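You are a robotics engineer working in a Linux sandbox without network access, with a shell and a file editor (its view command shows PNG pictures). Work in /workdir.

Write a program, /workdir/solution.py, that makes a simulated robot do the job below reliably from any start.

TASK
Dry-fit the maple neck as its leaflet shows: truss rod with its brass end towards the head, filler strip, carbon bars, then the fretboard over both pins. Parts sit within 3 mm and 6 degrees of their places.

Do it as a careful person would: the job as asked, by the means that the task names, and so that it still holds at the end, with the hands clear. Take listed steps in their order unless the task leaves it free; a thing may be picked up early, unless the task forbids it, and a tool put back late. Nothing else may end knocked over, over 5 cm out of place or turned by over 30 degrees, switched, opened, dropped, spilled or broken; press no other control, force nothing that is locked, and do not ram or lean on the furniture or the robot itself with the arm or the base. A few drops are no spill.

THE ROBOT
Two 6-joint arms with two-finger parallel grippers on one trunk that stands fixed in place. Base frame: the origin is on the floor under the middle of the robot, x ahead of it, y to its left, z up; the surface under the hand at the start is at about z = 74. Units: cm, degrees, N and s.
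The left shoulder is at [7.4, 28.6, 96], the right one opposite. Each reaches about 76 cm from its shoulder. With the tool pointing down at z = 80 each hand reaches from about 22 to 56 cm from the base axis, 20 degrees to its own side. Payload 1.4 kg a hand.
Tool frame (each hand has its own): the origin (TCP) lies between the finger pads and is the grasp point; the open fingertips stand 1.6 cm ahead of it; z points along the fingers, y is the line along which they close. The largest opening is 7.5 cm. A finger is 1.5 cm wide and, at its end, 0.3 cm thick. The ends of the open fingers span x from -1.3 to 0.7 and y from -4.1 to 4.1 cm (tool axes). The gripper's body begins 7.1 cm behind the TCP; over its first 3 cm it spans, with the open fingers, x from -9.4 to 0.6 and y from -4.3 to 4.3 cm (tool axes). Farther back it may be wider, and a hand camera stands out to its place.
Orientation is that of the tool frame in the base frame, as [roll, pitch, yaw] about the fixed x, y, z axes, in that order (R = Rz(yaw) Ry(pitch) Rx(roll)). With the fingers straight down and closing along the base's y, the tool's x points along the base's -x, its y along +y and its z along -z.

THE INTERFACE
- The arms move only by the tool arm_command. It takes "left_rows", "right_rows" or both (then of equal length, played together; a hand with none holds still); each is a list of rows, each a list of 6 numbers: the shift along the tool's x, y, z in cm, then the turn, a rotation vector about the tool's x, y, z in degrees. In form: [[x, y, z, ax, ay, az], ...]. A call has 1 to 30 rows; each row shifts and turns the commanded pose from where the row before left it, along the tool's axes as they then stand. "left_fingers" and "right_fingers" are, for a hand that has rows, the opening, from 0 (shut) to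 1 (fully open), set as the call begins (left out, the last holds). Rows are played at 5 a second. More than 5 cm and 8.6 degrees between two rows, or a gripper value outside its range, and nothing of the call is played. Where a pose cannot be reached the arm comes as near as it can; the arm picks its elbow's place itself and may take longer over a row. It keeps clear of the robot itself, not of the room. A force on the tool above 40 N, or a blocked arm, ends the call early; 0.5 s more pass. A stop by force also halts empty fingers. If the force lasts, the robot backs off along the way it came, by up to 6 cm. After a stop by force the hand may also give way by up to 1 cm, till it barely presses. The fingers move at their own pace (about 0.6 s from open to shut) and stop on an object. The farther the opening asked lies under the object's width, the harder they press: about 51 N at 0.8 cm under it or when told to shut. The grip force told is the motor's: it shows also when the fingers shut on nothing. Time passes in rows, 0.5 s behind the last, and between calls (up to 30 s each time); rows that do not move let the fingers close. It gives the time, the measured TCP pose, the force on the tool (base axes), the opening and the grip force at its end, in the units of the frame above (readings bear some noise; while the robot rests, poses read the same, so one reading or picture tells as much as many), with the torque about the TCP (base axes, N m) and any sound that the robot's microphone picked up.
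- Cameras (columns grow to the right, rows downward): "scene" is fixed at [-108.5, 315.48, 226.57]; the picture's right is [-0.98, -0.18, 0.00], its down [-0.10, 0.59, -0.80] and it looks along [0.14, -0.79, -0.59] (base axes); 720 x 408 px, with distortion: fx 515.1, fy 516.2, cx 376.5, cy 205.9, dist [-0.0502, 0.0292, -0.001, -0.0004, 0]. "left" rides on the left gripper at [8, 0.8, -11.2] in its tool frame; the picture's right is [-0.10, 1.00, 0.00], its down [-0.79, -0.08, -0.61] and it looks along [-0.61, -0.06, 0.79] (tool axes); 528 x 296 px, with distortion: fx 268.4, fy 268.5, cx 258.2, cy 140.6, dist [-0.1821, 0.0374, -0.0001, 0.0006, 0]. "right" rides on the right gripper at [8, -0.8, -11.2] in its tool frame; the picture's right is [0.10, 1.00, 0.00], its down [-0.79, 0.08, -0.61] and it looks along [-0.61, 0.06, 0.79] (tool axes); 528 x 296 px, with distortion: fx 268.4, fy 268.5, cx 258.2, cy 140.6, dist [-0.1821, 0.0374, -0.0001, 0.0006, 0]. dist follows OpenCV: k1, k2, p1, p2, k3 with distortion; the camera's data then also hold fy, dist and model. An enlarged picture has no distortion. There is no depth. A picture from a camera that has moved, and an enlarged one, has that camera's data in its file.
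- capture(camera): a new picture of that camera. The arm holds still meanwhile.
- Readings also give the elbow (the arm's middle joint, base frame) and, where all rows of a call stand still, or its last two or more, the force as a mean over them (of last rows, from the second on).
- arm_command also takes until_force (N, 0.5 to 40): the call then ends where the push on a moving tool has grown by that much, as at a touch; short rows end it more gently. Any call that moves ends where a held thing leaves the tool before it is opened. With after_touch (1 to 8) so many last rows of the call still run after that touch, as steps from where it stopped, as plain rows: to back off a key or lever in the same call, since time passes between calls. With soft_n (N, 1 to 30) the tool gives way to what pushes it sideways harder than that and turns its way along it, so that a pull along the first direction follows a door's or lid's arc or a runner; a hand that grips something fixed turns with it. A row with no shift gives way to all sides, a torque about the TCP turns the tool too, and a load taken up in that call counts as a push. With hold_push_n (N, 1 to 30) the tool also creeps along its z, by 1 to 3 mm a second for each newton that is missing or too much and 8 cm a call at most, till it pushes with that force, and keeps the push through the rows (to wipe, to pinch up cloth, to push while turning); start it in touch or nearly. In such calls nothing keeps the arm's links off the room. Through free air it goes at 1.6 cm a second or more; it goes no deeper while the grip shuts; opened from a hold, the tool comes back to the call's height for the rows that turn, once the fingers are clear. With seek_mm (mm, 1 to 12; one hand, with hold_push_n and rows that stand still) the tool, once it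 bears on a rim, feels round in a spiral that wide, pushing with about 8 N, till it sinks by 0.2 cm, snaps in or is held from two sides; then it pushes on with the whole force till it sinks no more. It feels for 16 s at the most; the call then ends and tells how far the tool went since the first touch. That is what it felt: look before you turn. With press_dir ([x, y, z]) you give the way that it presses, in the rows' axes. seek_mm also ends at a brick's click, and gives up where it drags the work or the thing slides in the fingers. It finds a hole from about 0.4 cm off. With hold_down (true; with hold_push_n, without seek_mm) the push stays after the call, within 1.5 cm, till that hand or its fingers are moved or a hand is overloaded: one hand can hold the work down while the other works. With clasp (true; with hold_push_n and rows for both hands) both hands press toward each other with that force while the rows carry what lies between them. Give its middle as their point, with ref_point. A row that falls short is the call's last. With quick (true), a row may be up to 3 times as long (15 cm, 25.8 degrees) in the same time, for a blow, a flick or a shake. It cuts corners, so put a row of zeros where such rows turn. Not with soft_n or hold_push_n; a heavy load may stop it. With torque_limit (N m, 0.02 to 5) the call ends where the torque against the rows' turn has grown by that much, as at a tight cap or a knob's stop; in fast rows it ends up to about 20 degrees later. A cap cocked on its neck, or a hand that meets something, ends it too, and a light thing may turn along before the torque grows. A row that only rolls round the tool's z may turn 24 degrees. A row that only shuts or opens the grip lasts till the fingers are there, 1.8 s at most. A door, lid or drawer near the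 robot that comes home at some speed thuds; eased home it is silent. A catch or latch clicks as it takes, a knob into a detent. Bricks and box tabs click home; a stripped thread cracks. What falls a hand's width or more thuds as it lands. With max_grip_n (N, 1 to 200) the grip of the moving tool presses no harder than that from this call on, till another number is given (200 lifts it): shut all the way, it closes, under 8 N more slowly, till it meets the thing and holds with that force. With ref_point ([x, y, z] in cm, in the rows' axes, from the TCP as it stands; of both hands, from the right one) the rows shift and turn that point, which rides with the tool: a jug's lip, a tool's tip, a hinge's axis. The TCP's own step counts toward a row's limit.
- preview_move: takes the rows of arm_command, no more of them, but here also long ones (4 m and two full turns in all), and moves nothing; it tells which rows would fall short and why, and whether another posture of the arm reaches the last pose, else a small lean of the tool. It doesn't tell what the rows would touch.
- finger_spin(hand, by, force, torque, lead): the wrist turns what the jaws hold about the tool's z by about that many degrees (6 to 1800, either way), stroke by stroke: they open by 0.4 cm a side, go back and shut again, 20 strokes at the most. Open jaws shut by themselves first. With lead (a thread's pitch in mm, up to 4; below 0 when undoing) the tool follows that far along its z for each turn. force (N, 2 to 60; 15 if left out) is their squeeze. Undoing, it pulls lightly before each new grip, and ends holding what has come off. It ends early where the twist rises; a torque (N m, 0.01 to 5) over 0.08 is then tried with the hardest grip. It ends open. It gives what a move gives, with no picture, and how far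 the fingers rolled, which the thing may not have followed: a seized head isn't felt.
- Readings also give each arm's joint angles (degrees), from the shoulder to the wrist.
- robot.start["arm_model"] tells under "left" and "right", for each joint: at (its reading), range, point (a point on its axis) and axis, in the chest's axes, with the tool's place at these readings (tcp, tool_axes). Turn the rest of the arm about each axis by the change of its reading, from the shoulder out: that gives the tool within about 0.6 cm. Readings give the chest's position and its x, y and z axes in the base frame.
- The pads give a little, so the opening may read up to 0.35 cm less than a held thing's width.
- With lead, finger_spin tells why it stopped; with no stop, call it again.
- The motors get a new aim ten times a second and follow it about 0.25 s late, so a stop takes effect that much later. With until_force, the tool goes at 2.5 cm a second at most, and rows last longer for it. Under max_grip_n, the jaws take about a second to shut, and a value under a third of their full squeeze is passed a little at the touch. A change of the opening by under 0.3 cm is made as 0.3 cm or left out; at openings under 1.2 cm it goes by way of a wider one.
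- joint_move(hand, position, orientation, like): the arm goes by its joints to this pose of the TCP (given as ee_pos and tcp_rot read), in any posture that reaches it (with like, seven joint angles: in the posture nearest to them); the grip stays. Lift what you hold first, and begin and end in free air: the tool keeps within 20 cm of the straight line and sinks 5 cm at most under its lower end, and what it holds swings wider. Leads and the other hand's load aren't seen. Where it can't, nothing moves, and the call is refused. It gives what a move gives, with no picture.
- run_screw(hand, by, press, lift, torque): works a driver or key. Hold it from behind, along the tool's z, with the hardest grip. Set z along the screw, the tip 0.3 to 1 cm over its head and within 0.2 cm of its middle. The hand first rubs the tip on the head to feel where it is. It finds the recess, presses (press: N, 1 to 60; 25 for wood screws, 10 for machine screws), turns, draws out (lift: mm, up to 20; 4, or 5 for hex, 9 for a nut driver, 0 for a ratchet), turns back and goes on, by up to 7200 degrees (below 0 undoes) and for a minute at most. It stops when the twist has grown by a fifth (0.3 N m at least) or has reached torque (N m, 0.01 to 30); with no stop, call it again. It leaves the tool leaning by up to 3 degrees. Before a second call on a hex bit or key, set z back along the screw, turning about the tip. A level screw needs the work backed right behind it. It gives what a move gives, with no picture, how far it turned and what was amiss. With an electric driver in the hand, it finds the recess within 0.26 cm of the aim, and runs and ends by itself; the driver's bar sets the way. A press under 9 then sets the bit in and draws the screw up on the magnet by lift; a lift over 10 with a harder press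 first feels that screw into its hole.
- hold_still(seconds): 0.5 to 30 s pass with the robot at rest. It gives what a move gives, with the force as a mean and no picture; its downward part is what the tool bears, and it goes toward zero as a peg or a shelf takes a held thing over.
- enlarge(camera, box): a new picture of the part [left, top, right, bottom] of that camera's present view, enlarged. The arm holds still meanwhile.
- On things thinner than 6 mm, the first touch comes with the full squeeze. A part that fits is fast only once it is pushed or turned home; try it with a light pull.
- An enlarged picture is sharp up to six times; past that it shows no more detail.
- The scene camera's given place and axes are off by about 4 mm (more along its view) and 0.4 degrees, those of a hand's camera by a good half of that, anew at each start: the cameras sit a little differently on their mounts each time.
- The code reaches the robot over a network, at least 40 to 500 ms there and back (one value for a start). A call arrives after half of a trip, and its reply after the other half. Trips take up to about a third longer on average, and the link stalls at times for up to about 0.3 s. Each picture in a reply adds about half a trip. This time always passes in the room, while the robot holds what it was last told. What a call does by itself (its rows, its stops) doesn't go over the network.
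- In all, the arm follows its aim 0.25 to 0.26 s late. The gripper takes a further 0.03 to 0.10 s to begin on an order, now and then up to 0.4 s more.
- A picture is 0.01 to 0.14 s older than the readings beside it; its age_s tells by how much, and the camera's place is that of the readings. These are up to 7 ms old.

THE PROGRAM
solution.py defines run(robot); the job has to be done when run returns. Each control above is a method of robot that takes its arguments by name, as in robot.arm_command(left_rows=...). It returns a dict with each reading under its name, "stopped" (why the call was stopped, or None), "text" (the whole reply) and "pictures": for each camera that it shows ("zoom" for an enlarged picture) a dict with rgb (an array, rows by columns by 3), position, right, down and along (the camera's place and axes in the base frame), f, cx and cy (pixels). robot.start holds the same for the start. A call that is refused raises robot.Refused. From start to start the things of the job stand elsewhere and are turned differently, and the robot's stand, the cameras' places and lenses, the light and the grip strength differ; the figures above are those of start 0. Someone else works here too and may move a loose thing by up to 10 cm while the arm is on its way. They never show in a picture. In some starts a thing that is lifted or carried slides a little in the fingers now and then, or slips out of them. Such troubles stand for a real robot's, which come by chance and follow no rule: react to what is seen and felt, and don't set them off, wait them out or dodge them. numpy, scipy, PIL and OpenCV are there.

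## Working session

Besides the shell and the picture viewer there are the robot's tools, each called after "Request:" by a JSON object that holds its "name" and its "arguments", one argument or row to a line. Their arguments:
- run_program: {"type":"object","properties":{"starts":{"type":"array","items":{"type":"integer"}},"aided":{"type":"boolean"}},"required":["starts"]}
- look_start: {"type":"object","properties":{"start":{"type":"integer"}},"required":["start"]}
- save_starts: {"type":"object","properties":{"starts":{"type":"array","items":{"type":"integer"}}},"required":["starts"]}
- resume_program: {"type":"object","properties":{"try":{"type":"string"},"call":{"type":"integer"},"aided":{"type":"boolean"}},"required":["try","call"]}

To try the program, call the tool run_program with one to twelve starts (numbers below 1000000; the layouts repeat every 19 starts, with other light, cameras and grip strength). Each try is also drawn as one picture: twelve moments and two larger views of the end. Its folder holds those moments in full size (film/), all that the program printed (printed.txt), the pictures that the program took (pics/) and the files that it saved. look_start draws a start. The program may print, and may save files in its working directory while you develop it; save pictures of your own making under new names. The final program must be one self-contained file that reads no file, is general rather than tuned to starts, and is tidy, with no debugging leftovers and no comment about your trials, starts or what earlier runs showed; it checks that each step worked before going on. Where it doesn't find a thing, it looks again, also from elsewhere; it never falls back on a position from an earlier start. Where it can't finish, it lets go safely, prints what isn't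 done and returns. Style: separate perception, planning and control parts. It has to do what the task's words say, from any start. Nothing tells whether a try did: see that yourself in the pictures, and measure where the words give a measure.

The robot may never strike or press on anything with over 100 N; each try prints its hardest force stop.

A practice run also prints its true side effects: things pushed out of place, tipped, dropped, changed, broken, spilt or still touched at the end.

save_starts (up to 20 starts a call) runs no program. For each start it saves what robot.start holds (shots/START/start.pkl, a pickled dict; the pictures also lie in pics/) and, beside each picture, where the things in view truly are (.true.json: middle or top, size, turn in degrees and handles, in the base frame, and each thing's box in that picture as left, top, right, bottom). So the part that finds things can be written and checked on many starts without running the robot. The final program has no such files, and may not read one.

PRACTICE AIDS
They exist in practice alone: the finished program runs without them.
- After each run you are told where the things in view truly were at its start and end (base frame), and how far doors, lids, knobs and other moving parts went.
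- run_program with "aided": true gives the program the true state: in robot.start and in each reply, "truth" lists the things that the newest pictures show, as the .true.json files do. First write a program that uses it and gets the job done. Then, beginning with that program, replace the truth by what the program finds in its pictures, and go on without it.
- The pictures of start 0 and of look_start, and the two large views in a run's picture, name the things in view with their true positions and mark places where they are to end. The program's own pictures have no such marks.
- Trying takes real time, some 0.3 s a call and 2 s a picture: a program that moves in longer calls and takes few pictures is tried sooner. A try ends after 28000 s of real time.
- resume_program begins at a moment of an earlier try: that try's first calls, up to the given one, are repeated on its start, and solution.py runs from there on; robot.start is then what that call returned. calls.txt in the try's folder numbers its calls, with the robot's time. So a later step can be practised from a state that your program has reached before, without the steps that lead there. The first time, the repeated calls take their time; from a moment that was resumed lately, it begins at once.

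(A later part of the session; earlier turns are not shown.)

```bash
cd /workdir && cat dev/c5*.py dev/c6*.py
```

```text
# ======================================================================================
# Perception 3: finding the things in a view from above, made from the pictures
# ======================================================================================

class TopView:
    """Log colours of the table as seen from above, for things at a given height. Rows go along y, columns along x."""

    CELL = 0.23
    CORNER = np.array([5.0, -72.0])
    SHAPE = (628, 348)

    def __init__(self, height):
        rows, columns = np.indices(self.SHAPE)
        self.points = np.dstack([self.CORNER + self.CELL * np.dstack([columns, rows]), np.full(self.SHAPE, height)])
        self.colour = np.zeros((*self.SHAPE, 3), np.float32)
        self.detail = np.zeros(self.SHAPE, np.float32)

    def add(self, picture, camera, hidden):
        """Each place keeps the colour of the picture that shows it in most detail."""
        points = apply(inverse(camera), self.points)
        pixels = picture.project(points)
        coarse = points[2::4, 2::4]
        covered = hidden(coarse.reshape(-1, 3)).reshape(coarse.shape[:2])
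        covered = cv2.resize(covered.astype(np.float32), self.SHAPE[::-1]) > 0
        detail = picture.focal[0] * (camera[2, 3] - self.points[0, 0, 2]) / (points ** 2).sum(axis=2)
        detail *= picture.contains(pixels, 1) & ~covered & (detail > 2.6)
        colour = np.log(picture.colours(pixels) + 10)
        green = (detail > 0) & (colour[..., 1] > colour[..., 0] - 0.02) & (colour @ [0.5, -1, 0.5] < -0.1)
        if green.sum() > 500:
            colour -= np.median(colour[green], axis=0)  # relative to the table, so that the light's tint drops out
            better = detail > self.detail
            self.colour[better], self.detail[better] = colour[better], detail[better]

    def colours_at(self, pose, points):
        cells = np.rint((apply(pose, points)[:, 1::-1] - self.CORNER[::-1]) / self.CELL).astype(int)
        return self.colour[tuple(np.clip(cells, 0, np.subtract(self.SHAPE, 1)).T)]

    def sweep(self, pattern, length, count):
        """The best places for a long straight thing, as (score, pose); pattern rates its cross-section from 0 to 1."""
        seen = (self.detail > 0).astype(np.float32)
        if not seen.any():
            return []
        centre, radius = cv2.minEnclosingCircle(cv2.convexHull(cv2.findNonZero(seen)))
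        size, cells = 2 * int(radius) + 41, int(length / self.CELL) | 1
        found = []
        for angle in rad(np.arange(0, 180, 1.5)):
            turn = rotation(angle * Z_AXIS)[:2, :2]
            warp = np.c_[turn, centre - turn @ [size // 2, size // 2]]
            values, known = (cv2.warpAffine(layer, warp, (size, size), flags=cv2.INTER_LINEAR | cv2.WARP_INVERSE_MAP)
                             for layer in (self.colour, seen))
            rating = np.clip(pattern(*cv2.split(cv2.blur(values, (5, 1)))), 0, 1)
            rating = (cv2.dilate(rating, np.ones((3, 1))) - 0.4) * (cv2.erode(known, np.ones((7, 5))) > 0.99)
            inner, outer = (cv2.boxFilter(rating, -1, (n, 1), normalize=False) for n in (cells, cells + 16))
            score = cv2.blur((2 * inner - outer) / (0.6 * cells), (3, 3))
            for _ in range(count):
                _, top, _, (column, row) = cv2.minMaxLoc(score)
                score[max(row - 7, 0):row + 8] = -1
                place = self.CORNER + self.CELL * warp @ [column, row, 1]
                found.append((top, frame((*place, self.points[0, 0, 2]), angle * Z_AXIS)))
        best = []
        for score, pose in sorted(found, key=lambda item: -item[0]):
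            if score > 0.15 and len(best) < count and not any(overlap(pose, other, length) for _, other in best):
                best.append((score, pose))
        return best


def overlap(pose, other, length):
    """Whether two long things would lie along one another."""
    points = apply(inverse(other) @ pose, np.linspace(-0.5, 0.5, 21)[:, None] * length * X_AXIS)
    return ((np.abs(points[:, 1]) < 1.1) & (np.abs(points[:, 0]) < length / 2)).mean() > 0.3


def reversed_pose(pose):
    return pose @ frame(turn=np.pi * Z_AXIS)


def resting_poses(part, pose):
    """The ways in which a fallen part may have come to rest about here. A strip may lean in its slot, or lie on its side."""
    centre, level = apply(pose, -part.height / 2 * Z_AXIS), rotation(heading(pose) * Z_AXIS)
    floors = [NECK_HEIGHT] if centre[2] > TABLE_Z + NECK_HEIGHT - 0.6 else [REST_HEIGHT, 0]
    rolls = {"board": (0, 15, -15), "filler": (0, 30, -30)}.get(part.kind, (0, 32, -32, 58, -58, 90))
    for floor, roll in itertools.product(floors, rad(rolls)):
        height = TABLE_Z + floor + (part.height * np.cos(roll) + part.width * abs(np.sin(roll))) / 2
        yield frame((*centre[:2], height), level @ rotation(roll * X_AXIS)) @ frame(part.height / 2 * Z_AXIS)


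def aside(layer, cells):
    return np.roll(layer, cells, axis=0)


def ridge(layer, cells=5):
    return layer - np.maximum(aside(layer, cells), aside(layer, -cells))


def neck_pattern(red, green, blue):
    """Three dark channels between four bright lands."""
    groove = ridge(-(red + green) / 2, 3)
    return np.minimum(groove, np.minimum(aside(groove, 6), aside(groove, -6))) / 0.15


def rod_pattern(red, green, blue):
    return np.minimum(ridge(blue - red), blue - red - 0.15) / 0.25


def filler_pattern(red, green, blue):
    return np.minimum(ridge(red - green), red - green - 0.25) / 0.2


def bar_pattern(red, green, blue):
    """Black, or grey where it mirrors the light, and not the shaded side of something coloured."""
    colour = cv2.dilate(np.maximum(red - green - 0.5, blue - red - 0.45), np.ones((5, 1)))
    return np.minimum(np.maximum(ridge(-green) / 0.25, ridge(blue - green) / 0.09), -colour / 0.08)


def board_pattern(red, green, blue):
    tint = (red + blue) / 2 - green
    inside = np.minimum(aside(tint, 8), aside(tint, -8))
    return np.minimum(inside - np.maximum(aside(tint, 16), aside(tint, -16)) + 0.04, inside - 0.12) / 0.12


def candidates(view, kind, ahead=X_AXIS):
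    """The poses at which a thing of this kind may lie, the likeliest first. It points ahead unless it shows otherwise."""
    pattern, length, count, least = {
        "neck": (neck_pattern, 37.2, 2, 0.15), "rod": (rod_pattern, 38.1, 2, 0.4), "filler": (filler_pattern, 40.6, 3, 0.4),
        "bar": (bar_pattern, 37.0, 6, 0.4), "board": (board_pattern, NECK_LENGTH, 2, 0.35)}[kind]
    poses = [pose if pose[:3, 0] @ ahead > 0 else reversed_pose(pose)
             for score, pose in view.sweep(pattern, length, count) if score > least]
    patch = np.array([(x, y, 0) for x in (-0.3, 0, 0.3) for y in (-0.3, 0, 0.3)])

    def brass(pose):
        return np.sort(view.colours_at(pose, 2 * patch + (NUT_X - SLEEVE_X) * X_AXIS) @ YELLOWER)[-3:].mean()

    def dots(pose):
        return np.mean([view.colours_at(pose, patch + (*dot, 0))[:, 2].max() for dot in DOTS])

    if kind == "rod":
        poses = [reversed_pose(pose) if brass(reversed_pose(pose)) > brass(pose) + 0.2 else pose for pose in poses]
        return [pose @ frame(-SLEEVE_X * X_AXIS) for pose in poses]
    if kind == "board":
        return [max(pose, reversed_pose(pose), key=dots) for pose in poses]
    return poses


# ======================================================================================
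# Planning: postures, routes, viewpoints and grips
# ======================================================================================

OPENING = 2.2   # the fingers come down on a part this much wider than it is
HOOK_GAP = 0.6  # shut fingers that are to pull on an edge come down this far behind it


def other(hand):
    return HANDS[hand == "left"]


def grid(*ranges):
    return [values.ravel() for values in np.meshgrid(*ranges, indexing="ij")]


class Planner:
    def __init__(self, belief, neck):
        self.belief, self.neck = belief, neck
        self.guard_gap = 2.7  # the robot stops an arm whose spheres come about this near the other's

    # ---- postures

    def posture(self, hand, tool):
        """The posture at which the tool truly has this pose; NaN where it is out of reach."""
        chain = self.belief.arms[hand].chain
        joints = true = chain.inverse(tool)
        for _ in range(2):
            joints = joints + true - self.belief.true_joints(hand, joints)
        usable = (chain.room(joints).min(axis=-1) > 0) & (true[..., 2] > chain.low[2] - rad(5))
        return np.where(usable[..., None], joints, np.nan)

    def strain(self, hand, joints):
        """A cost that rises near the joints' limits and near the trunk; infinite for postures that cannot be used."""
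        chain = self.belief.arms[hand].chain
        gap = np.nan_to_num(self.trunk_gap(chain.balls(joints)), nan=-1)
        cost = np.exp(-chain.room(joints) / rad([8, 8, 7, 5, 8, 5])) @ [1, 1, 6, 1, 1, 1] + np.exp(-gap)
        return np.where(gap > -1.8, cost, np.inf)  # the spheres are generous

    def parked(self, hand):
        return self.posture(hand, frame((28, 28 if hand == "left" else -28, 97), pointing_down(0)))

    def out_of_the_way(self, hand, others):
        """Postures high up at the arm's own side, the best first, that leave room for the other arm at any of its."""
        x, y, z, facing, lean = grid((18, 23, 28), (22, 28, 34, 40), (97, 103), rad([-30, 0, 30]), rad([0, 25]))
        joints = self.posture(hand, pose_of(pointing_down(facing, lean), np.c_[x, y if hand == "left" else -y, z]))
        joints = joints[np.isfinite(self.strain(hand, joints))]
        joints = joints[self.room_gap(self.balls(hand, joints)) > 0]
        cost = self.strain(hand, joints) + 3 * np.exp(-self.arm_gap(hand, joints, others) / 2)
        return joints[np.argsort(cost + np.abs(joints - self.parked(hand)).max(axis=1))]

    def small_step(self, hand, points, shift, tolerance, wrist_only=False):
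        """Joint turns that shift a held part's end (x, y, z) and its middle (y, z), given in the neck's axes.

        Each turn errs by a share of itself. The shoulder and the elbow also stick and jump, most when they turn back,
        so they take part only where the other joints alone would do worse. The part's roll is left nearly free.
        """
        arm = self.belief.arms[hand]
        twists, axes = arm.chain.twists(self.belief.true_joints(hand)), self.belief.pose(self.neck)[:3, :3].T
        at_end, at_middle = (axes @ (twists[:3] - skew(point) @ twists[3:]) for point in points)
        rates = np.r_[at_end, at_middle[1:], axes[:1] @ twists[3:]] / np.r_[tolerance, rad(2.5)][:, None]
        wanted, effect = np.r_[np.divide(shift, tolerance), np.zeros(7)], np.linalg.norm(rates, axis=0)
        options = []
        for sticky in ([(0, 0)] if wrist_only else itertools.product((0, 1), repeat=2)):
            system = np.r_[rates * np.r_[1, sticky, 1, 1, 1], np.diag(0.08 * effect)]
            turns = np.linalg.lstsq(system, wanted, rcond=None)[0]
            jumps = (effect * rad(np.where(turns * arm.side < 0, 0.3, 0.15)))[1:3] * sticky
            options.append((np.sum((system @ turns - wanted) ** 2) + jumps @ jumps, turns))
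        return min(options, key=lambda option: option[0])[1]

    # ---- room

    def balls(self, hand, joints=None):
        """Spheres round the arm and what it holds."""
        chain, true = self.belief.arms[hand].chain, self.belief.true_joints(hand, joints)
        balls = [chain.balls(true)]
        for body in self.belief.held(hand):
            centres = apply(chain.forward(true) @ self.belief.local(body), body.axis())
            balls.append(np.concatenate([centres, np.full_like(centres[..., :1], 1 + body.width / 2)], axis=-1))
        return np.concatenate(balls, axis=-2)

    def arm_gap(self, hand, joints, others):
        """The spare room between this arm at each posture and the other arm at any of its.

        It has to be there both truly and by the readings, which the robot's own guard goes by.
        """
        read, others_read = self.belief.arms[hand].chain.balls(joints), self.belief.arms[other(hand)].chain.balls(others)
        read[..., :9, 3] += 1.4  # the arms' links count as thicker there
        others_read[..., :9, 3] += 1.4
        return np.minimum(clearance(self.balls(hand, joints), self.balls(other(hand), others)) - 0.7,
                          clearance(read, others_read) - self.guard_gap)

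    @staticmethod
    def trunk_gap(balls):
        return np.min([solid.distance(balls[..., 8:, :3]) - balls[..., 8:, 3] for solid in TRUNK], axis=(0, -1))

    def outward(self):
        """The sign of the neck's y on the side away from the robot."""
        return -np.sign(inverse(self.belief.pose(self.neck))[1, 3])

    def room_gap(self, balls):
        """How far the spheres stay above the things, and short of the leaflet and of the room beyond the head."""
        if self.neck.anchor is None:
            return (balls[..., 2] - balls[..., 3]).min(axis=-1) - TABLE_Z - 10
        x, y, z = np.moveaxis(apply(inverse(self.belief.pose(self.neck)), balls[..., 6:, :3]), -1, 0)
        return (np.minimum(np.minimum(z - 3.5, 14 - self.outward() * y), 39 - x) - balls[..., 6:, 3]).min(axis=-1)

    def hand_gap(self, tools, opening):
        """How far the fingers and the camera stay from the neck and its jig at these tool poses."""
        outline = [np.linspace(*solid.corners.reshape(2, 4, 3), 3).reshape(-1, 3) + side * opening / 2 * Y_AXIS
                   for side in FINGERS for solid in FINGERS[side]]
        points = apply(inverse(self.belief.pose(self.neck)) @ tools, np.concatenate([*outline, HAND_CAMERA.corners]))
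        return np.min([solid.distance(points).min(axis=-1, initial=np.inf) for solid in self.neck.shape.solids], axis=0)

    def route(self, hand, goal):
        """Postures that lead to the goal clear of the other arm, the trunk and the room; None if there are none."""
        here, chain = self.belief.joints(hand), self.belief.arms[hand].chain
        tools = chain.forward(self.belief.true_joints(hand, np.array([here, goal])))
        ups = list(self.posture(hand, frame((-4, 0, 6)) @ tools))
        ways = [[], ups[:1], ups[1:], ups]
        if self.belief.held(hand):  # a long part turns round high up, in the open
            places = apply(self.belief.pose(self.neck), [(x, self.outward() * y, 16) for y in (-8, -4, -12) for x in (0, -8, 8)])
            ways += [list(self.posture(hand, pose_of(tools[:, :3, :3], place))) for place in places]
        else:
            ways += [[self.parked(hand)], [ups[0], self.parked(hand), ups[1]]]
        for way in ways:
            way = np.array([here, *way, goal])
            if np.isnan(way).any():
                continue
            joints = np.linspace(way[:-1], way[1:], 14, axis=1).reshape(-1, 6)
            balls, arm_gaps = self.balls(hand, joints), self.arm_gap(hand, joints, self.belief.joints(other(hand)))
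            gaps = np.array([self.trunk_gap(balls), self.trunk_gap(chain.balls(joints)), self.room_gap(balls)])
            if (arm_gaps.min() > min(0, arm_gaps[0] - 0.3)
                    and (gaps.min(axis=1) > np.minimum(0, np.minimum(gaps[:, 0], gaps[:, -1]) - 0.7)).all()):
                return list(way[1:])
        return None

    # ---- viewpoints

    def viewpoints(self, hand, targets, bearings, others, distance, elevation):
        """Postures, the best first, whose camera sees the first two targets, and if possible the others.

        They stay in sight at any of the other arm's postures.
        """
        far, high, around, aside, tilt = grid(distance * np.array([1, 1.15, 1.35, 1.6, 1.9]), rad(np.arange(25, 76, 10)),
                                              rad(np.arange(0, 360, 15)), rad([-24, -12, 0, 12, 24]), rad([14, 19, 24]))
        off = np.abs((around[:, None] - bearings + np.pi) % (2 * np.pi) - np.pi).min(axis=1)
        cost = 2 * (far / distance - 1) + np.abs(high - rad(elevation)) / rad(30) + (off / rad(50)) ** 2 + np.abs(aside)
        eyes = targets[0] + far[:, None] * np.c_[np.cos(high) * np.cos(around), np.cos(high) * np.sin(around), np.sin(high)]
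        turns = pointing_down(around + np.pi + aside, np.arctan(np.cos(aside) / np.tan(high)) - tilt)
        mount, lens = self.belief.mount(hand), self.belief.arms[hand].lens
        tools = pose_of(turns, eyes - turns @ mount[:3, 3])
        pixels = lens.project(apply(inverse(tools @ mount), targets))
        past_fingers = pixels[..., 1] < lens.project(apply(inverse(mount), (TIP_X[1], 0, TIP_Z)))[1]
        unseen = ~(lens.contains(pixels, 14) & past_fingers).T
        joints = self.posture(hand, tools)
        cost += self.strain(hand, joints) + np.abs(np.nan_to_num(joints) - self.belief.joints(hand)).max(axis=1) / 8
        cost[unseen[:2].any(axis=0)] = np.inf
        best = np.argsort(cost)[:min(np.isfinite(cost).sum(), 1500)]
        avoid = self.balls(other(hand), others)[..., :21, :]
        sights = [np.linspace(eyes[best], target, 10, axis=1)[:, :-1] for target in targets]
        blocked = np.array([clearance(np.dstack([sight, 0 * sight[..., :1]]), avoid) < -1 for sight in sights])
        blocked |= unseen[:, best] | [BEAM.blocks(target, eyes[best], 1) for target in targets]
        gap = self.arm_gap(hand, joints[best], others)
        cost = cost[best] + 0.5 * blocked.sum(axis=0) + np.exp(1 - gap)
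        good = (self.room_gap(self.balls(hand, joints[best])) > 0) & (gap > 1) & ~blocked[0]
        return joints[best[good]][np.argsort(cost[good])]

    # ---- grips

    @staticmethod
    def grips(part, x, facing, lean, roll, depth):
        """Tool poses in the part's frame, at which the higher fingertip reaches this deep below the part's top."""
        turns = pointing_down(facing, lean, roll)
        tip = turns @ [np.mean(TIP_X), 0, TIP_Z]
        corner = np.abs(turns[:, 2, 0]) * np.ptp(TIP_X) / 2
        tip_z = corner - depth - part.width / 2 * np.abs(np.tan(roll))
        pad = tip - turns[:, :, 2] * ((tip_z + part.depth / 2) / turns[:, 2, 2])[:, None]
        return pose_of(turns, np.c_[x - pad[:, 0], -pad[:, 1], tip_z - tip[:, 2]])

    @staticmethod
    def righting(part, pose):
        """How a strip that leans far over is to turn about its lowest edge, in its own frame, as the pads close on it."""
        roll = roll_of(pose)
        edge = np.array([0, -np.sign(roll) * part.width / 2, -part.height])
        return turned_about(edge, rotation((np.clip(roll, -rad(25), rad(25)) - roll) * X_AXIS))

    def choose_grip(self, part, pose):
        """The cost, hand and grip that take the part at this pose with most ease, and can set it on its seat if any can.

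        The board may lie beyond the reach of a square grip, so askew ones count too, at a price. They go as deep as
        the table allows, and serve only to bring it nearer.
        """
        wide = part.kind == "board"
        shifts, yaws, rolls = ((np.arange(-6, 7, 2), np.arange(-9, 10, 3), np.arange(-10, 11, 2.5)) if wide
                               else (np.arange(-4, 5, 2), [0], [-6, 0, 6]))
        facing, lean, shift, yaw, roll = grid((0, np.pi), rad(np.arange(-25, 46, 5)), shifts, rad(yaws), rad(rolls))
        askew = wide & ((roll != 0) | (yaw != 0))  # a strip just rolls along with the pads
        room = pose[2, 3] - TABLE_Z - 0.15 - (part.width + 0.7) * np.abs(np.tan(roll))
        depth = np.where(askew, np.minimum(room, 0.9), part.depth)
        grips = self.grips(part, part.balance + shift, facing + yaw, lean, roll, depth)
        price = (lean / rad(35)) ** 2 + np.abs(shift) / (1.5 if wide else 5) + np.where(askew, np.where(room > 0.5, 2, np.inf), 0)
        price += np.abs(yaw) / rad(2.5) + np.abs(roll) / rad(4) + (roll / rad(7)) ** 4 / 3
        seat, best = self.belief.pose(self.neck) @ frame((*part.seat[:2], 1)), (np.inf, None, None)
        for hand in HANDS:
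            # An arm that reaches along the neck has the least fine control over a part's place along it.
            along = unit((seat[:3, 3] - self.belief.arms[hand].chain.points[0]) * [1, 1, 0]) @ seat[:3, 0]
            cost = price + along ** 4 + self.strain(hand, self.posture(hand, pose @ grips))
            chosen = np.argsort(cost)[:min(np.isfinite(cost).sum(), 600)]
            chosen = chosen[self.hand_gap(pose @ grips[chosen], part.width + OPENING) > 0.3][:150]
            if len(chosen):
                joints = self.posture(hand, np.array([raised(seat, -1), raised(seat, 4), raised(pose, 3)]) @ grips[chosen, None])
                cost = cost[chosen] + np.minimum(self.strain(hand, joints), (10, 10, 3)).sum(axis=1) / 2
                cost += 3 * np.exp(np.fmin(rad(35) - joints[:, 0, 2], 0) / rad(12))  # fine steps need a bent elbow
                best = min(best, (cost.min(), hand, grips[chosen[cost.argmin()]]), key=lambda item: item[0])
        return best

    def choose_swing(self, board):
        """Where to pull on the board's far edge, and its pose afterwards, if that makes it easier to take.

        Pulled on one side, it swings about its rest's support on the other, till its end is close to the jig.
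        """
        pose = self.belief.pose(board)
        cost, swing = self.choose_grip(board, pose)[0] - 0.5, (None, None)
        if cost < 2.5:
            return swing
        far = -np.sign(inverse(pose)[1, 3])
        for side in (-1, 1):
            swung = pose @ turned_about(-side * SUPPORT_X * X_AXIS, rotation(np.outer(rad(np.arange(1, 17)), -0.5 * side * far * Z_AXIS)))
            ends = apply(inverse(self.belief.pose(self.neck)) @ swung, [(20 * side, -far * (2.63 - 0.28 * side), 0)])[:, 0]
            for new_pose in swung[np.abs(ends[:, 1]) > JIG_HALF_WIDTH + 0.1][-1:]:
                new_cost = self.choose_grip(board, new_pose)[0]
                if new_cost < cost:
                    cost, swing = new_cost, ((9 * side, far * (2.63 - 0.13 * side)), new_pose)
        return swing

    def choose_hook(self, board, point):
        """The hand, and the pose in the board's frame, at which the shut fingers stand just behind this point of its edge."""
        facing, yaw, lean, roll = grid((0, np.pi), rad(np.arange(-30, 31, 10)), rad(np.arange(-30, 31, 6)), rad(np.arange(-40, 41, 4)))
        turns, far = pointing_down(facing + yaw, lean, roll), np.sign(point[1])
        ends = np.array([FINGERS[side][0].corners.reshape(2, 4, 3) for side in FINGERS])
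        outline = np.linspace(ends[:, 0], ends[:, 1], 12).reshape(-1, 3) @ np.swapaxes(turns, 1, 2)
        height = -0.9 - outline[..., 2].min(axis=1)
        inner = np.where(outline[..., 2] + height[:, None] < 0, far * outline[..., 1], np.inf).min(axis=1)
        hooks = pose_of(turns, np.c_[point[0] - TIP_Z * turns[:, 0, 2], point[1] + far * (HOOK_GAP - inner), height])
        bulk = np.r_[FINGERS[1][-1].corners, FINGERS[-1][-1].corners, GRIPPER_BODY.corners, HAND_CAMERA.corners]
        price = (lean / rad(30)) ** 2 + (roll / rad(22)) ** 2 + (yaw / rad(30)) ** 2
        price[apply(hooks, bulk)[..., 2].min(axis=1) < 1] = np.inf
        costs = np.array([price + self.strain(hand, self.posture(hand, self.belief.pose(board) @ hooks)) for hand in HANDS])
        hand, index = np.unravel_index(costs.argmin(), costs.shape)
        return (HANDS[hand], hooks[index]) if np.isfinite(costs.min()) else (None, None)

    def over(self, hand, tool, height):
        """A posture about this far over a tool pose, drawn in toward the shoulder if the arm would be too straight."""
        inward, shifts = unit((self.belief.arms[hand].chain.points[0] - tool[:3, 3]) * [1, 1, 0]), np.arange(0, 3, 0.1)
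        joints = self.posture(hand, pose_of(np.eye(3), height * Z_AXIS + shifts[:, None] * inward) @ tool)
        return joints[np.argmax(joints[:, 2] > np.where(shifts < 0.2 * height - 0.3, rad(42), 0))]
```

```bash
cd /workdir && cat dev/c7*.py dev/c8*.py
```

```text
# ======================================================================================
# Control: moving the arms and taking pictures
# ======================================================================================

class Trouble(Exception):
    """A step did not work."""


class Driver:
    LAG = rad([0.3, 0.8, 0.42, 0.4, 0.58, 0.5])      # how far friction keeps each motor behind its command
    RUN_UP = rad([0.7, 1.0, 1.0, -1.0, 0.8, 0.8])     # a joint that always arrives this way always lags alike

    def __init__(self, robot, belief, planner):
        self.robot, self.belief, self.planner = robot, belief, planner
        self.command = {hand: belief.arms[hand].motors for hand in HANDS}
        self.goal = dict(self.command)
        self.droop = {hand: np.zeros(6) for hand in HANDS}  # what is added to the goal to get there
        self.bias = {hand: np.zeros(6) for hand in HANDS}   # how far the last precise move ended from its goal

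    # ---- rows

    def play(self, hand, commands, **options):
        """Sends one row for each of these commanded postures."""
        for first in range(0, len(commands), 30):
            postures = np.array([self.command[hand], *commands[first:first + 30]])
            poses = self.belief.arms[hand].chain.forward(postures)
            steps = inverse(poses[:-1]) @ poses[1:]
            rows = np.c_[steps[:, :3, 3], np.degrees(turn_of(steps))].tolist()
            try:
                reply = self.robot.arm_command(**{hand + "_rows": rows}, **options)
            except self.robot.Refused as refusal:
                self.goal[hand] = self.belief.joints(hand)
                raise Trouble(f"a move of the {hand} arm was refused: {refusal}") from refusal
            self.belief.read(reply)
            self.command[hand] = postures[-1]
            if reply["stopped"] or "out of reach" in reply["text"]:
                self.planner.guard_gap += 0.8 * ("meet the other arm" in reply["text"])
                self.rebase(hand, reply)
                raise Trouble(f"the {hand} arm did not finish a move: {reply['stopped'] or 'out of reach'}")
        return reply

    def rebase(self, hand, reply):
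        """After a move that was cut short, the command is set to where the arm is."""
        arm = self.belief.arms[hand]
        self.command[hand] = self.goal[hand] = arm.motors
        self.droop[hand], self.bias[hand], arm.side = np.zeros((3, 6))
        self.belief.shake(hand, 0, 2)
        try:
            self.belief.read(self.robot.joint_move(hand=hand, position=reply[hand + "_ee_pos"],
                                                   orientation=reply[hand + "_tcp_rot"], like=reply[hand + "_joint angles"]))
        except self.robot.Refused:
            pass

    def follow(self, hand, postures, speed, opening=None, give=1.8):
        """Goes through the postures at about this speed (cm/s), leading each joint by its lag and its slack.

        The tool may end this far (give) from its goal, and a little farther with a load.
        """
        if np.isnan(postures).any():
            raise Trouble(f"the {hand} arm cannot reach far enough")
        arm = self.belief.arms[hand]
        commands = [self.command[hand]]
        for goal in postures:
            way = goal - self.goal[hand]
            arm.side = np.where(np.abs(way) > rad(0.04), np.sign(way), arm.side)
            end = goal + self.droop[hand] + (self.LAG + self.belief.state[arm.slack]) * arm.side
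            start = commands[-1] + 0.8 * (end - way - commands[-1])  # the lead comes first, so that all joints start together
            poses = arm.chain.forward(np.linspace(start, end, 9))
            steps = inverse(poses[:-1]) @ poses[1:]
            length = 8 * np.linalg.norm([steps[:, :3, 3], 30 * turn_of(steps)], axis=2).max()
            count = 2 + int(5 * length / speed)
            commands += list(start + np.outer(1 - np.cos(np.pi * np.arange(1, count + 1) / count), end - start) / 2)
            self.goal[hand] = goal
        options = {} if opening is None else {hand + "_fingers": opening / FULL_GAP}
        reply = self.play(hand, commands[1:] + commands[-1:], **options)
        short = inverse(arm.chain.forward(arm.motors)) @ arm.chain.forward(self.goal[hand])
        if max(np.linalg.norm(short[:3, 3]), 25 * np.linalg.norm(turn_of(short))) > give + bool(self.belief.held(hand)):
            self.rebase(hand, reply)
            raise Trouble(f"the {hand} arm was held back")

    def fingers(self, hand, opening):
        self.play(hand, [self.command[hand]] * 3, **{hand + "_fingers": opening / FULL_GAP})

    # ---- moves

    def travel(self, hand, joints, opening=None):
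        """A move through free air; the other arm first gets out of the way if it has to."""
        route = self.planner.route(hand, joints)
        if route is None and not self.belief.held(other(hand)):
            self.make_way(other(hand), np.linspace(self.belief.joints(hand), joints, 6)[2:])
            route = self.planner.route(hand, joints)
        if route is None:
            raise Trouble(f"the {hand} arm has no free way")
        self.follow(hand, route, 14, opening)

    def travel_to_any(self, hand, postures):
        """Goes to the first of these postures to which the way is free, and tells whether there was one."""
        for joints in postures[:25]:
            route = self.planner.route(hand, joints)
            if route is not None:
                self.follow(hand, route, 14, FULL_GAP)
                return True
        return False

    def make_way(self, hand, others):
        self.travel_to_any(hand, self.planner.out_of_the_way(hand, others))

    def approach(self, hand, joints, opening=None):
        """A precise move through free air, by way of a run-up. What is left of the error is made up the next time."""
        self.follow(hand, [joints - self.RUN_UP, joints], 4, opening)
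        error = self.belief.joints(hand) - joints
        made_up = 0.5 * np.clip(error, -rad(1), rad(1))
        self.droop[hand] -= made_up
        self.goal[hand], self.bias[hand] = joints + made_up, error - made_up

    def lift(self, hand, height, opening=None):
        tool = self.belief.tool(hand)
        self.follow(hand, [self.planner.over(hand, tool, height)], 4, opening)

    def lift_part(self, part, height):
        """Lifts a held part; one that lies under the trunk's beam is first drawn out from there."""
        hand, points = part.holder, apply(self.belief.pose(part), part.axis())
        tool, ahead = self.belief.tool(hand), BEAM_FRONT + 2.5 - points[:, 0].min()
        if ahead > 0 and points[:, 2].min() < BEAM.corners[:, 2].min():
            shifts = [(0, 0, 1.8), (ahead, 0, 2.2), (ahead, 0, height)]
            self.follow(hand, [self.planner.over(hand, frame(shift) @ tool, 0) for shift in shifts], 4)
        else:
            self.lift(hand, height)

    def step_by(self, hand, turns):
        """Goes through small joint turns. The arm may touch things meanwhile.

        The turns count from where each joint is; but one that was held back and is to go on keeps some of its lead.
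        """
        stray, last = self.belief.joints(hand) - self.goal[hand] - self.bias[hand], turns[-1]
        pressing = (np.sign(last) == self.belief.arms[hand].side) & (stray * last < 0)
        kept = np.where(np.abs(last) < rad(0.04), stray, pressing * np.clip(stray, -rad(1.2), rad(1.2)))
        self.goal[hand] = self.goal[hand] + stray - kept
        self.follow(hand, self.goal[hand] + np.array(turns), 2.5, give=3)

    def relax(self, hand):
        """Takes the command back to where the arm is, so that it presses on nothing."""
        self.goal[hand] = self.belief.joints(hand) - self.bias[hand]
        self.play(hand, list(np.linspace(self.command[hand], self.goal[hand] + self.droop[hand], 4)[1:]))

    # ---- pictures

    def capture(self, hand):
        return self.belief.take(hand, self.robot.capture(camera=hand)["pictures"][hand])

    def enlarge(self, hand, points):
        """A picture of the part of the view that holds these points; None if none of them is in view."""
        whole = self.belief.arms[hand].lens
        pixels = whole.project(apply(inverse(self.belief.camera(hand)), points))
        pixels = pixels[whole.contains(pixels)]
        if not len(pixels):
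            return None
        low, high = pixels.min(axis=0), pixels.max(axis=0)
        size = whole.size * np.clip(((high - low + 12) / whole.size).max(), 1 / 5, 0.9)
        corner = np.clip((low + high - size) / 2, 0, whole.size - size)
        reply = self.robot.enlarge(camera=hand, box=[int(value) for value in (*corner, *(corner + size))])
        return self.belief.take(hand, reply["pictures"]["zoom"])


# ======================================================================================
# Looking round: where the neck and the parts are
# ======================================================================================

class Scout:
    def __init__(self, belief, planner, driver, neck):
        self.belief, self.planner, self.driver, self.neck = belief, planner, driver, neck
        self.aligned = set()  # the hands whose cameras have been measured against the neck

    # ---- single pictures

    def look(self, hand, bodies=(), at=None):
        """Takes a picture, enlarged round the points at if given, and fits the neck and these bodies in it."""
        picture = self.driver.capture(hand) if at is None else self.driver.enlarge(hand, at)
        if picture is None:
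            return [None] * len(bodies)
        if hand not in self.aligned:
            self.align(self.neck_guesses(hand))
        elif self.belief.observe(hand, self.neck, 0.75) == ABSENT:
            self.belief.shake(hand, 0.5, 3)
            self.belief.observe(hand, self.neck, 0.75)
        return [None if body.fitted else self.belief.observe(hand, body, 0.6) for body in bodies]

    def magnify(self, hand, body, end):
        """What an enlarged picture shows of one end of the body."""
        if self.driver.enlarge(hand, apply(self.belief.pose(body), body.end_patch(end, 8))) is None:
            return None
        return self.belief.observe(hand, body, 0.7)

    def overlook(self, hands, targets, turn=0.0):
        """Brings one of these hands high over the targets, on the robot's side, and takes a picture. Gives that hand."""
        bearing = heading(self.belief.pose(self.neck)) - self.planner.outward() * np.pi / 2 + turn
        for hand in hands:
            postures = self.planner.viewpoints(hand, targets, [bearing], self.belief.joints(other(hand)), 34, 65)
            if self.driver.travel_to_any(hand, postures):
                self.look(hand)
                return hand
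        return None

    # ---- the neck

    def find_neck(self):
        """Finds the neck in pictures from high up, and with it the first measure of each arm's errors."""
        tips = {hand: [self.belief.match(hand, self.belief.arms[hand].tips)] for hand in HANDS}
        unmeasured = self.belief.saved()
        for lean, facing in ((22, 0), (22, 35), (22, -35), (8, 0), (35, 0)):
            for hand, side in (("left", 1), ("right", -1)):
                joints = self.planner.posture(hand, frame((31, 15 * side, 101), pointing_down(rad(facing), rad(lean))))
                self.driver.travel_to_any(hand, [joints])
                self.driver.enlarge(hand, apply(self.belief.tool(hand), self.belief.arms[hand].tips.shape.points))
                tips[hand].append(self.belief.match(hand, self.belief.arms[hand].tips))
                self.driver.capture(hand)
                tips[hand].append(self.belief.match(hand, self.belief.arms[hand].tips))
            self.align([guess for hand in HANDS for guess in self.neck_guesses(hand)])
            if self.aligned and self.confirms_neck():
                break
            self.belief.restore(unmeasured)
            self.neck.anchor, self.aligned = None, set()
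        else:
            raise Trouble("the neck was not found")
        for hand in HANDS:
            best = max(filter(None, tips[hand]), key=lambda samples: samples.weights.sum())
            self.belief.absorb(hand, self.belief.arms[hand].tips, best)

    def neck_guesses(self, hand):
        """Places all over the hand's last picture at which the neck's edges fit."""
        picture, camera, hidden = self.belief.arms[hand].picture, self.belief.camera(hand), self.belief.hider(hand)
        view, guesses = TopView(TABLE_Z + NECK_HEIGHT), []
        view.add(picture, camera, hidden)
        for pose in candidates(view, "neck"):
            for turned, along in itertools.product((pose, reversed_pose(pose)), np.arange(-12, 13, 3)):
                guess = turned @ frame(along * X_AXIS)
                sight = np.r_[0.06 * (inverse(guess) @ camera)[:3, 3], 0, 0, 0]  # its distance is in doubt too
                doubt = np.diag(np.r_[1.2, 0.15, 0.3, rad([3, 3, 1])] ** 2) + np.outer(sight, sight)
                samples = fit_shape(picture, self.neck.shape, inverse(camera) @ guess, doubt, hidden)[1]
                if samples is not None and samples.quality > 0.86 and samples.end_quality > 0.6:
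                    guesses.append((hand, guess, samples))
        return guesses

    def align(self, guesses):
        """Takes in the best guess of each hand that agrees with what is known of the neck."""
        for hand, guess, samples in sorted(guesses, key=lambda item: -item[2].evidence):
            if self.neck.anchor is None:
                self.belief.put(self.neck, guess, (5, 3, 0.03, 0.02, 0.02, 6))
            near = inverse(self.belief.pose(self.neck)) @ guess
            if hand not in self.aligned and near[0, 0] > 0.95 and np.hypot(*near[:2, 3]) < 10:
                self.belief.absorb(hand, self.neck, samples)
                self.aligned.add(hand)

    def confirms_neck(self):
        """Whether both hands' cameras find the neck, and both of its ends hold up in enlarged pictures."""
        def stretch(end):
            return apply(self.belief.pose(self.neck), [(end * x, 0, 0) for x in (17, 24, 5)])

        left_end = np.sign(self.belief.pose(self.neck)[1, 0])
        for hand, end in zip(HANDS, (left_end, -left_end)):
            for turn in rad([0, 30, -30]):
                if hand not in self.aligned:
                    self.overlook([hand], stretch(end), turn)
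        if len(self.aligned) < 2:
            return False
        for hands, end in zip((HANDS, HANDS[::-1]), (left_end, -left_end)):
            if not any(self.magnify(hand, self.neck, end) == WHOLE for hand in hands):
                hand = self.overlook(hands, stretch(end))
                if hand is None or self.magnify(hand, self.neck, end) != WHOLE:
                    return False
        return True

    # ---- the parts

    def find(self, part):
        """Looks for the part, from several places if need be: first where it got lost, or on its side of the neck."""
        usual = first = 11 if part.kind == "board" else -16
        if part.last_place is not None:
            first = np.clip(self.planner.outward() * apply(inverse(self.belief.pose(self.neck)), part.last_place)[1], -18, 11)
        for outward, turn in ((first, 0), (usual + 6, 25), (usual - 6, -25), (0, 0)):
            if self.identify(part, self.survey(outward, rad(turn))):
                return
        raise Trouble(f"the {part.name} was not found")

    def survey(self, outward, turn):
        """Takes pictures from two places over the table, this far outward of the neck. Gives the hands that got there."""
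        neck, y = self.belief.pose(self.neck), self.planner.outward() * outward
        stretches = [apply(neck, [(x, y, -1.5) for x in xs]) for xs in ((-8, -14, -22, 2), (14, 20, 27, 4))]
        views = {floor: TopView(TABLE_Z + floor + 0.6) for floor in (REST_HEIGHT, NECK_HEIGHT)}
        posted = []
        for hands, targets in zip((HANDS, HANDS[::-1]), sorted(stretches, key=lambda points: -points[0, 1])):
            hand = self.overlook(hands, targets, turn)
            posted.append(hand)
            for view in views.values() if hand else ():
                view.add(self.belief.arms[hand].picture, self.belief.camera(hand), self.belief.hider(hand))
        for hand in HANDS:
            if hand not in posted:
                self.look(hand)
        return views

    def places(self, part, views):
        """Poses at which the views may show the part. Only one that has been disturbed may lie on the neck or its jig."""
        neck = self.belief.pose(self.neck)
        for floor in (REST_HEIGHT, NECK_HEIGHT)[:1 + part.disturbed]:
            for pose in candidates(views[floor], part.kind, neck[:3, 0]):
                x, y, _ = np.abs(apply(inverse(neck) @ pose, part.axis())).T
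                share = np.mean((x < NECK_LENGTH / 2) & (y < JIG_HALF_WIDTH + 0.6))
                if (share > 0 if floor == NECK_HEIGHT else share < 0.3 or part.disturbed):
                    pose[2, 3] = TABLE_Z + floor + part.height
                    yield pose

    @staticmethod
    def doubt(part):
        """How far a part may be from a place at which it is thought to lie."""
        if part.disturbed:
            return 0.6, 0.5, 0.08 + 0.1 * part.width, 5, 0.3 + 0.3 * part.width, 1
        return 0.6, 0.3, 0.03, 0.5, 0.05, 1

    def identify(self, part, views):
        """Takes the best place in the views that enlarged pictures of the part's ends bear out, if any."""
        doubt, rated = self.doubt(part), []
        for pose in self.places(part, views):
            self.belief.put(part, pose, doubt)
            matches = [(hand, self.belief.match(hand, part)) for hand in HANDS]
            matches = [(hand, samples) for hand, samples in matches if samples is not None and samples.quality > 0.6]
            if matches:
                score = sum(samples.evidence for _, samples in matches)
                score -= 0 if part.last_place is None else 3 * np.linalg.norm(pose[:2, 3] - part.last_place[:2])
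                rated.append((score, pose, *max(matches, key=lambda match: match[1].evidence)))
        say('candidates', [(round(float(score), 1), pose[:3, 3].round(1)) for score, pose, *_ in rated])
        before = self.belief.saved()
        for _, pose, best_hand, samples in sorted(rated, key=lambda item: -item[0])[:3]:
            self.belief.put(part, pose, doubt)
            if part.disturbed:
                self.find_roll(part)
            else:
                self.belief.absorb(best_hand, part, samples)
            ends = [{self.magnify(hand, part, end) for hand in HANDS} - {None, SIDES} for end in (-1, 1)]
            say('ends', ends)
            if any(ends) and all(WHOLE in verdicts for verdicts in ends if verdicts):
                return True
            self.belief.restore(before)
        part.anchor = None
        return False

    def find_roll(self, part):
        """Tries each way in which a fallen part may lie on new pictures, and keeps the one that fits them best."""
        belief, pose, before, fits = self.belief, self.belief.pose(part), self.belief.saved(), []
        shots = [(hand, self.driver.capture(hand)) for hand in HANDS]
        shots += [(hand, self.driver.enlarge(hand, apply(pose, part.end_patch(end, 8)))) for end in (-1, 1) for hand in HANDS]
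        for resting in resting_poses(part, pose):
            belief.restore(before)
            belief.put(part, resting, self.doubt(part))
            for hand in belief.recall(shots):
                belief.observe(hand, part, 0.6)
            matches = filter(None, [belief.match(hand, part) for hand in belief.recall(shots)])
            fits.append((sum(samples.evidence for samples in matches), part.anchor, belief.saved()))
            say('  roll', round(np.degrees(roll_of(resting))), '->', round(np.degrees(roll_of(belief.pose(part)))), belief.pose(part)[:3, 3], round(fits[-1][0], 1))
        _, part.anchor, best = max(fits, key=lambda fit: fit[0])
        belief.restore(best)

    def shows_brass(self, hand, rod, end):
        """Whether the hand's last picture shows brass beyond the steel at this end of the rod; None if wood is in the way."""
        picture = self.belief.arms[hand].picture
        x, z = grid(SLEEVE_X + end * (NUT_X - SLEEVE_X + np.linspace(-0.6, 0.6, 5)), np.linspace(-0.8, -0.1, 8))
        points = np.c_[x, 0 * x, z] + np.array([-2.5, 0, 2.5])[:, None, None] * Y_AXIS
        pixels = picture.project(apply(inverse(self.belief.camera(hand)) @ self.belief.pose(rod), points))
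        left, middle, right = np.percentile(np.log(picture.colours(pixels) + 10) @ YELLOWER, 70, axis=1)
        table = np.percentile(np.log(picture.rgb[::4, ::4] + 10) @ YELLOWER, 30)
        say('brass', end, np.array([left, middle, right, table]))
        return True if middle > min(left, right) + 0.3 else False if middle < table + 0.25 else None

    def shows_in_channel(self, hand, strip):
        """Whether the hand's last picture shows the strip's colour in its channel, as against the wood on both sides."""
        picture = self.belief.arms[hand].picture
        x, y = grid(np.arange(-17, 17.1, 0.5), strip.seat[1] + np.array([0, -0.69, 0.69]))
        points = apply(inverse(self.belief.camera(hand)) @ self.belief.pose(self.neck), np.c_[x, y, 0 * x])
        pixels = picture.project(points)
        seen = (picture.contains(pixels, 2) & ~self.belief.hider(hand)(points)).reshape(-1, 3).all(axis=1)
        if seen.sum() < 5:
            return False
        red, green, blue = np.median([1, -0.5, -0.5] @ np.log(picture.colours(pixels) + 3).reshape(-1, 3, 3)[seen], axis=0)
        tell('   colour', hand[0], seen.sum(), np.round([red - green, blue - red], 2))
        return red - green > 0.31 if strip.kind == "filler" else blue - red > 0.1

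    def lies_flush(self, hand, strip):
        """Whether the hand's last picture shows both rims of the strip's channel: a strip that stands out hides one."""
        samples = self.belief.match(hand, self.neck)
        if samples is None:
            return True
        aside = samples.shape.points[samples.index, 1] - strip.seat[1]
        rims = [samples.matched(samples.long & (np.abs(side * aside - 0.33) < 0.1)) for side in (-1, 1)]
        say('rims', rims)
        return not any(rim < 0.6 for rim in rims)
```

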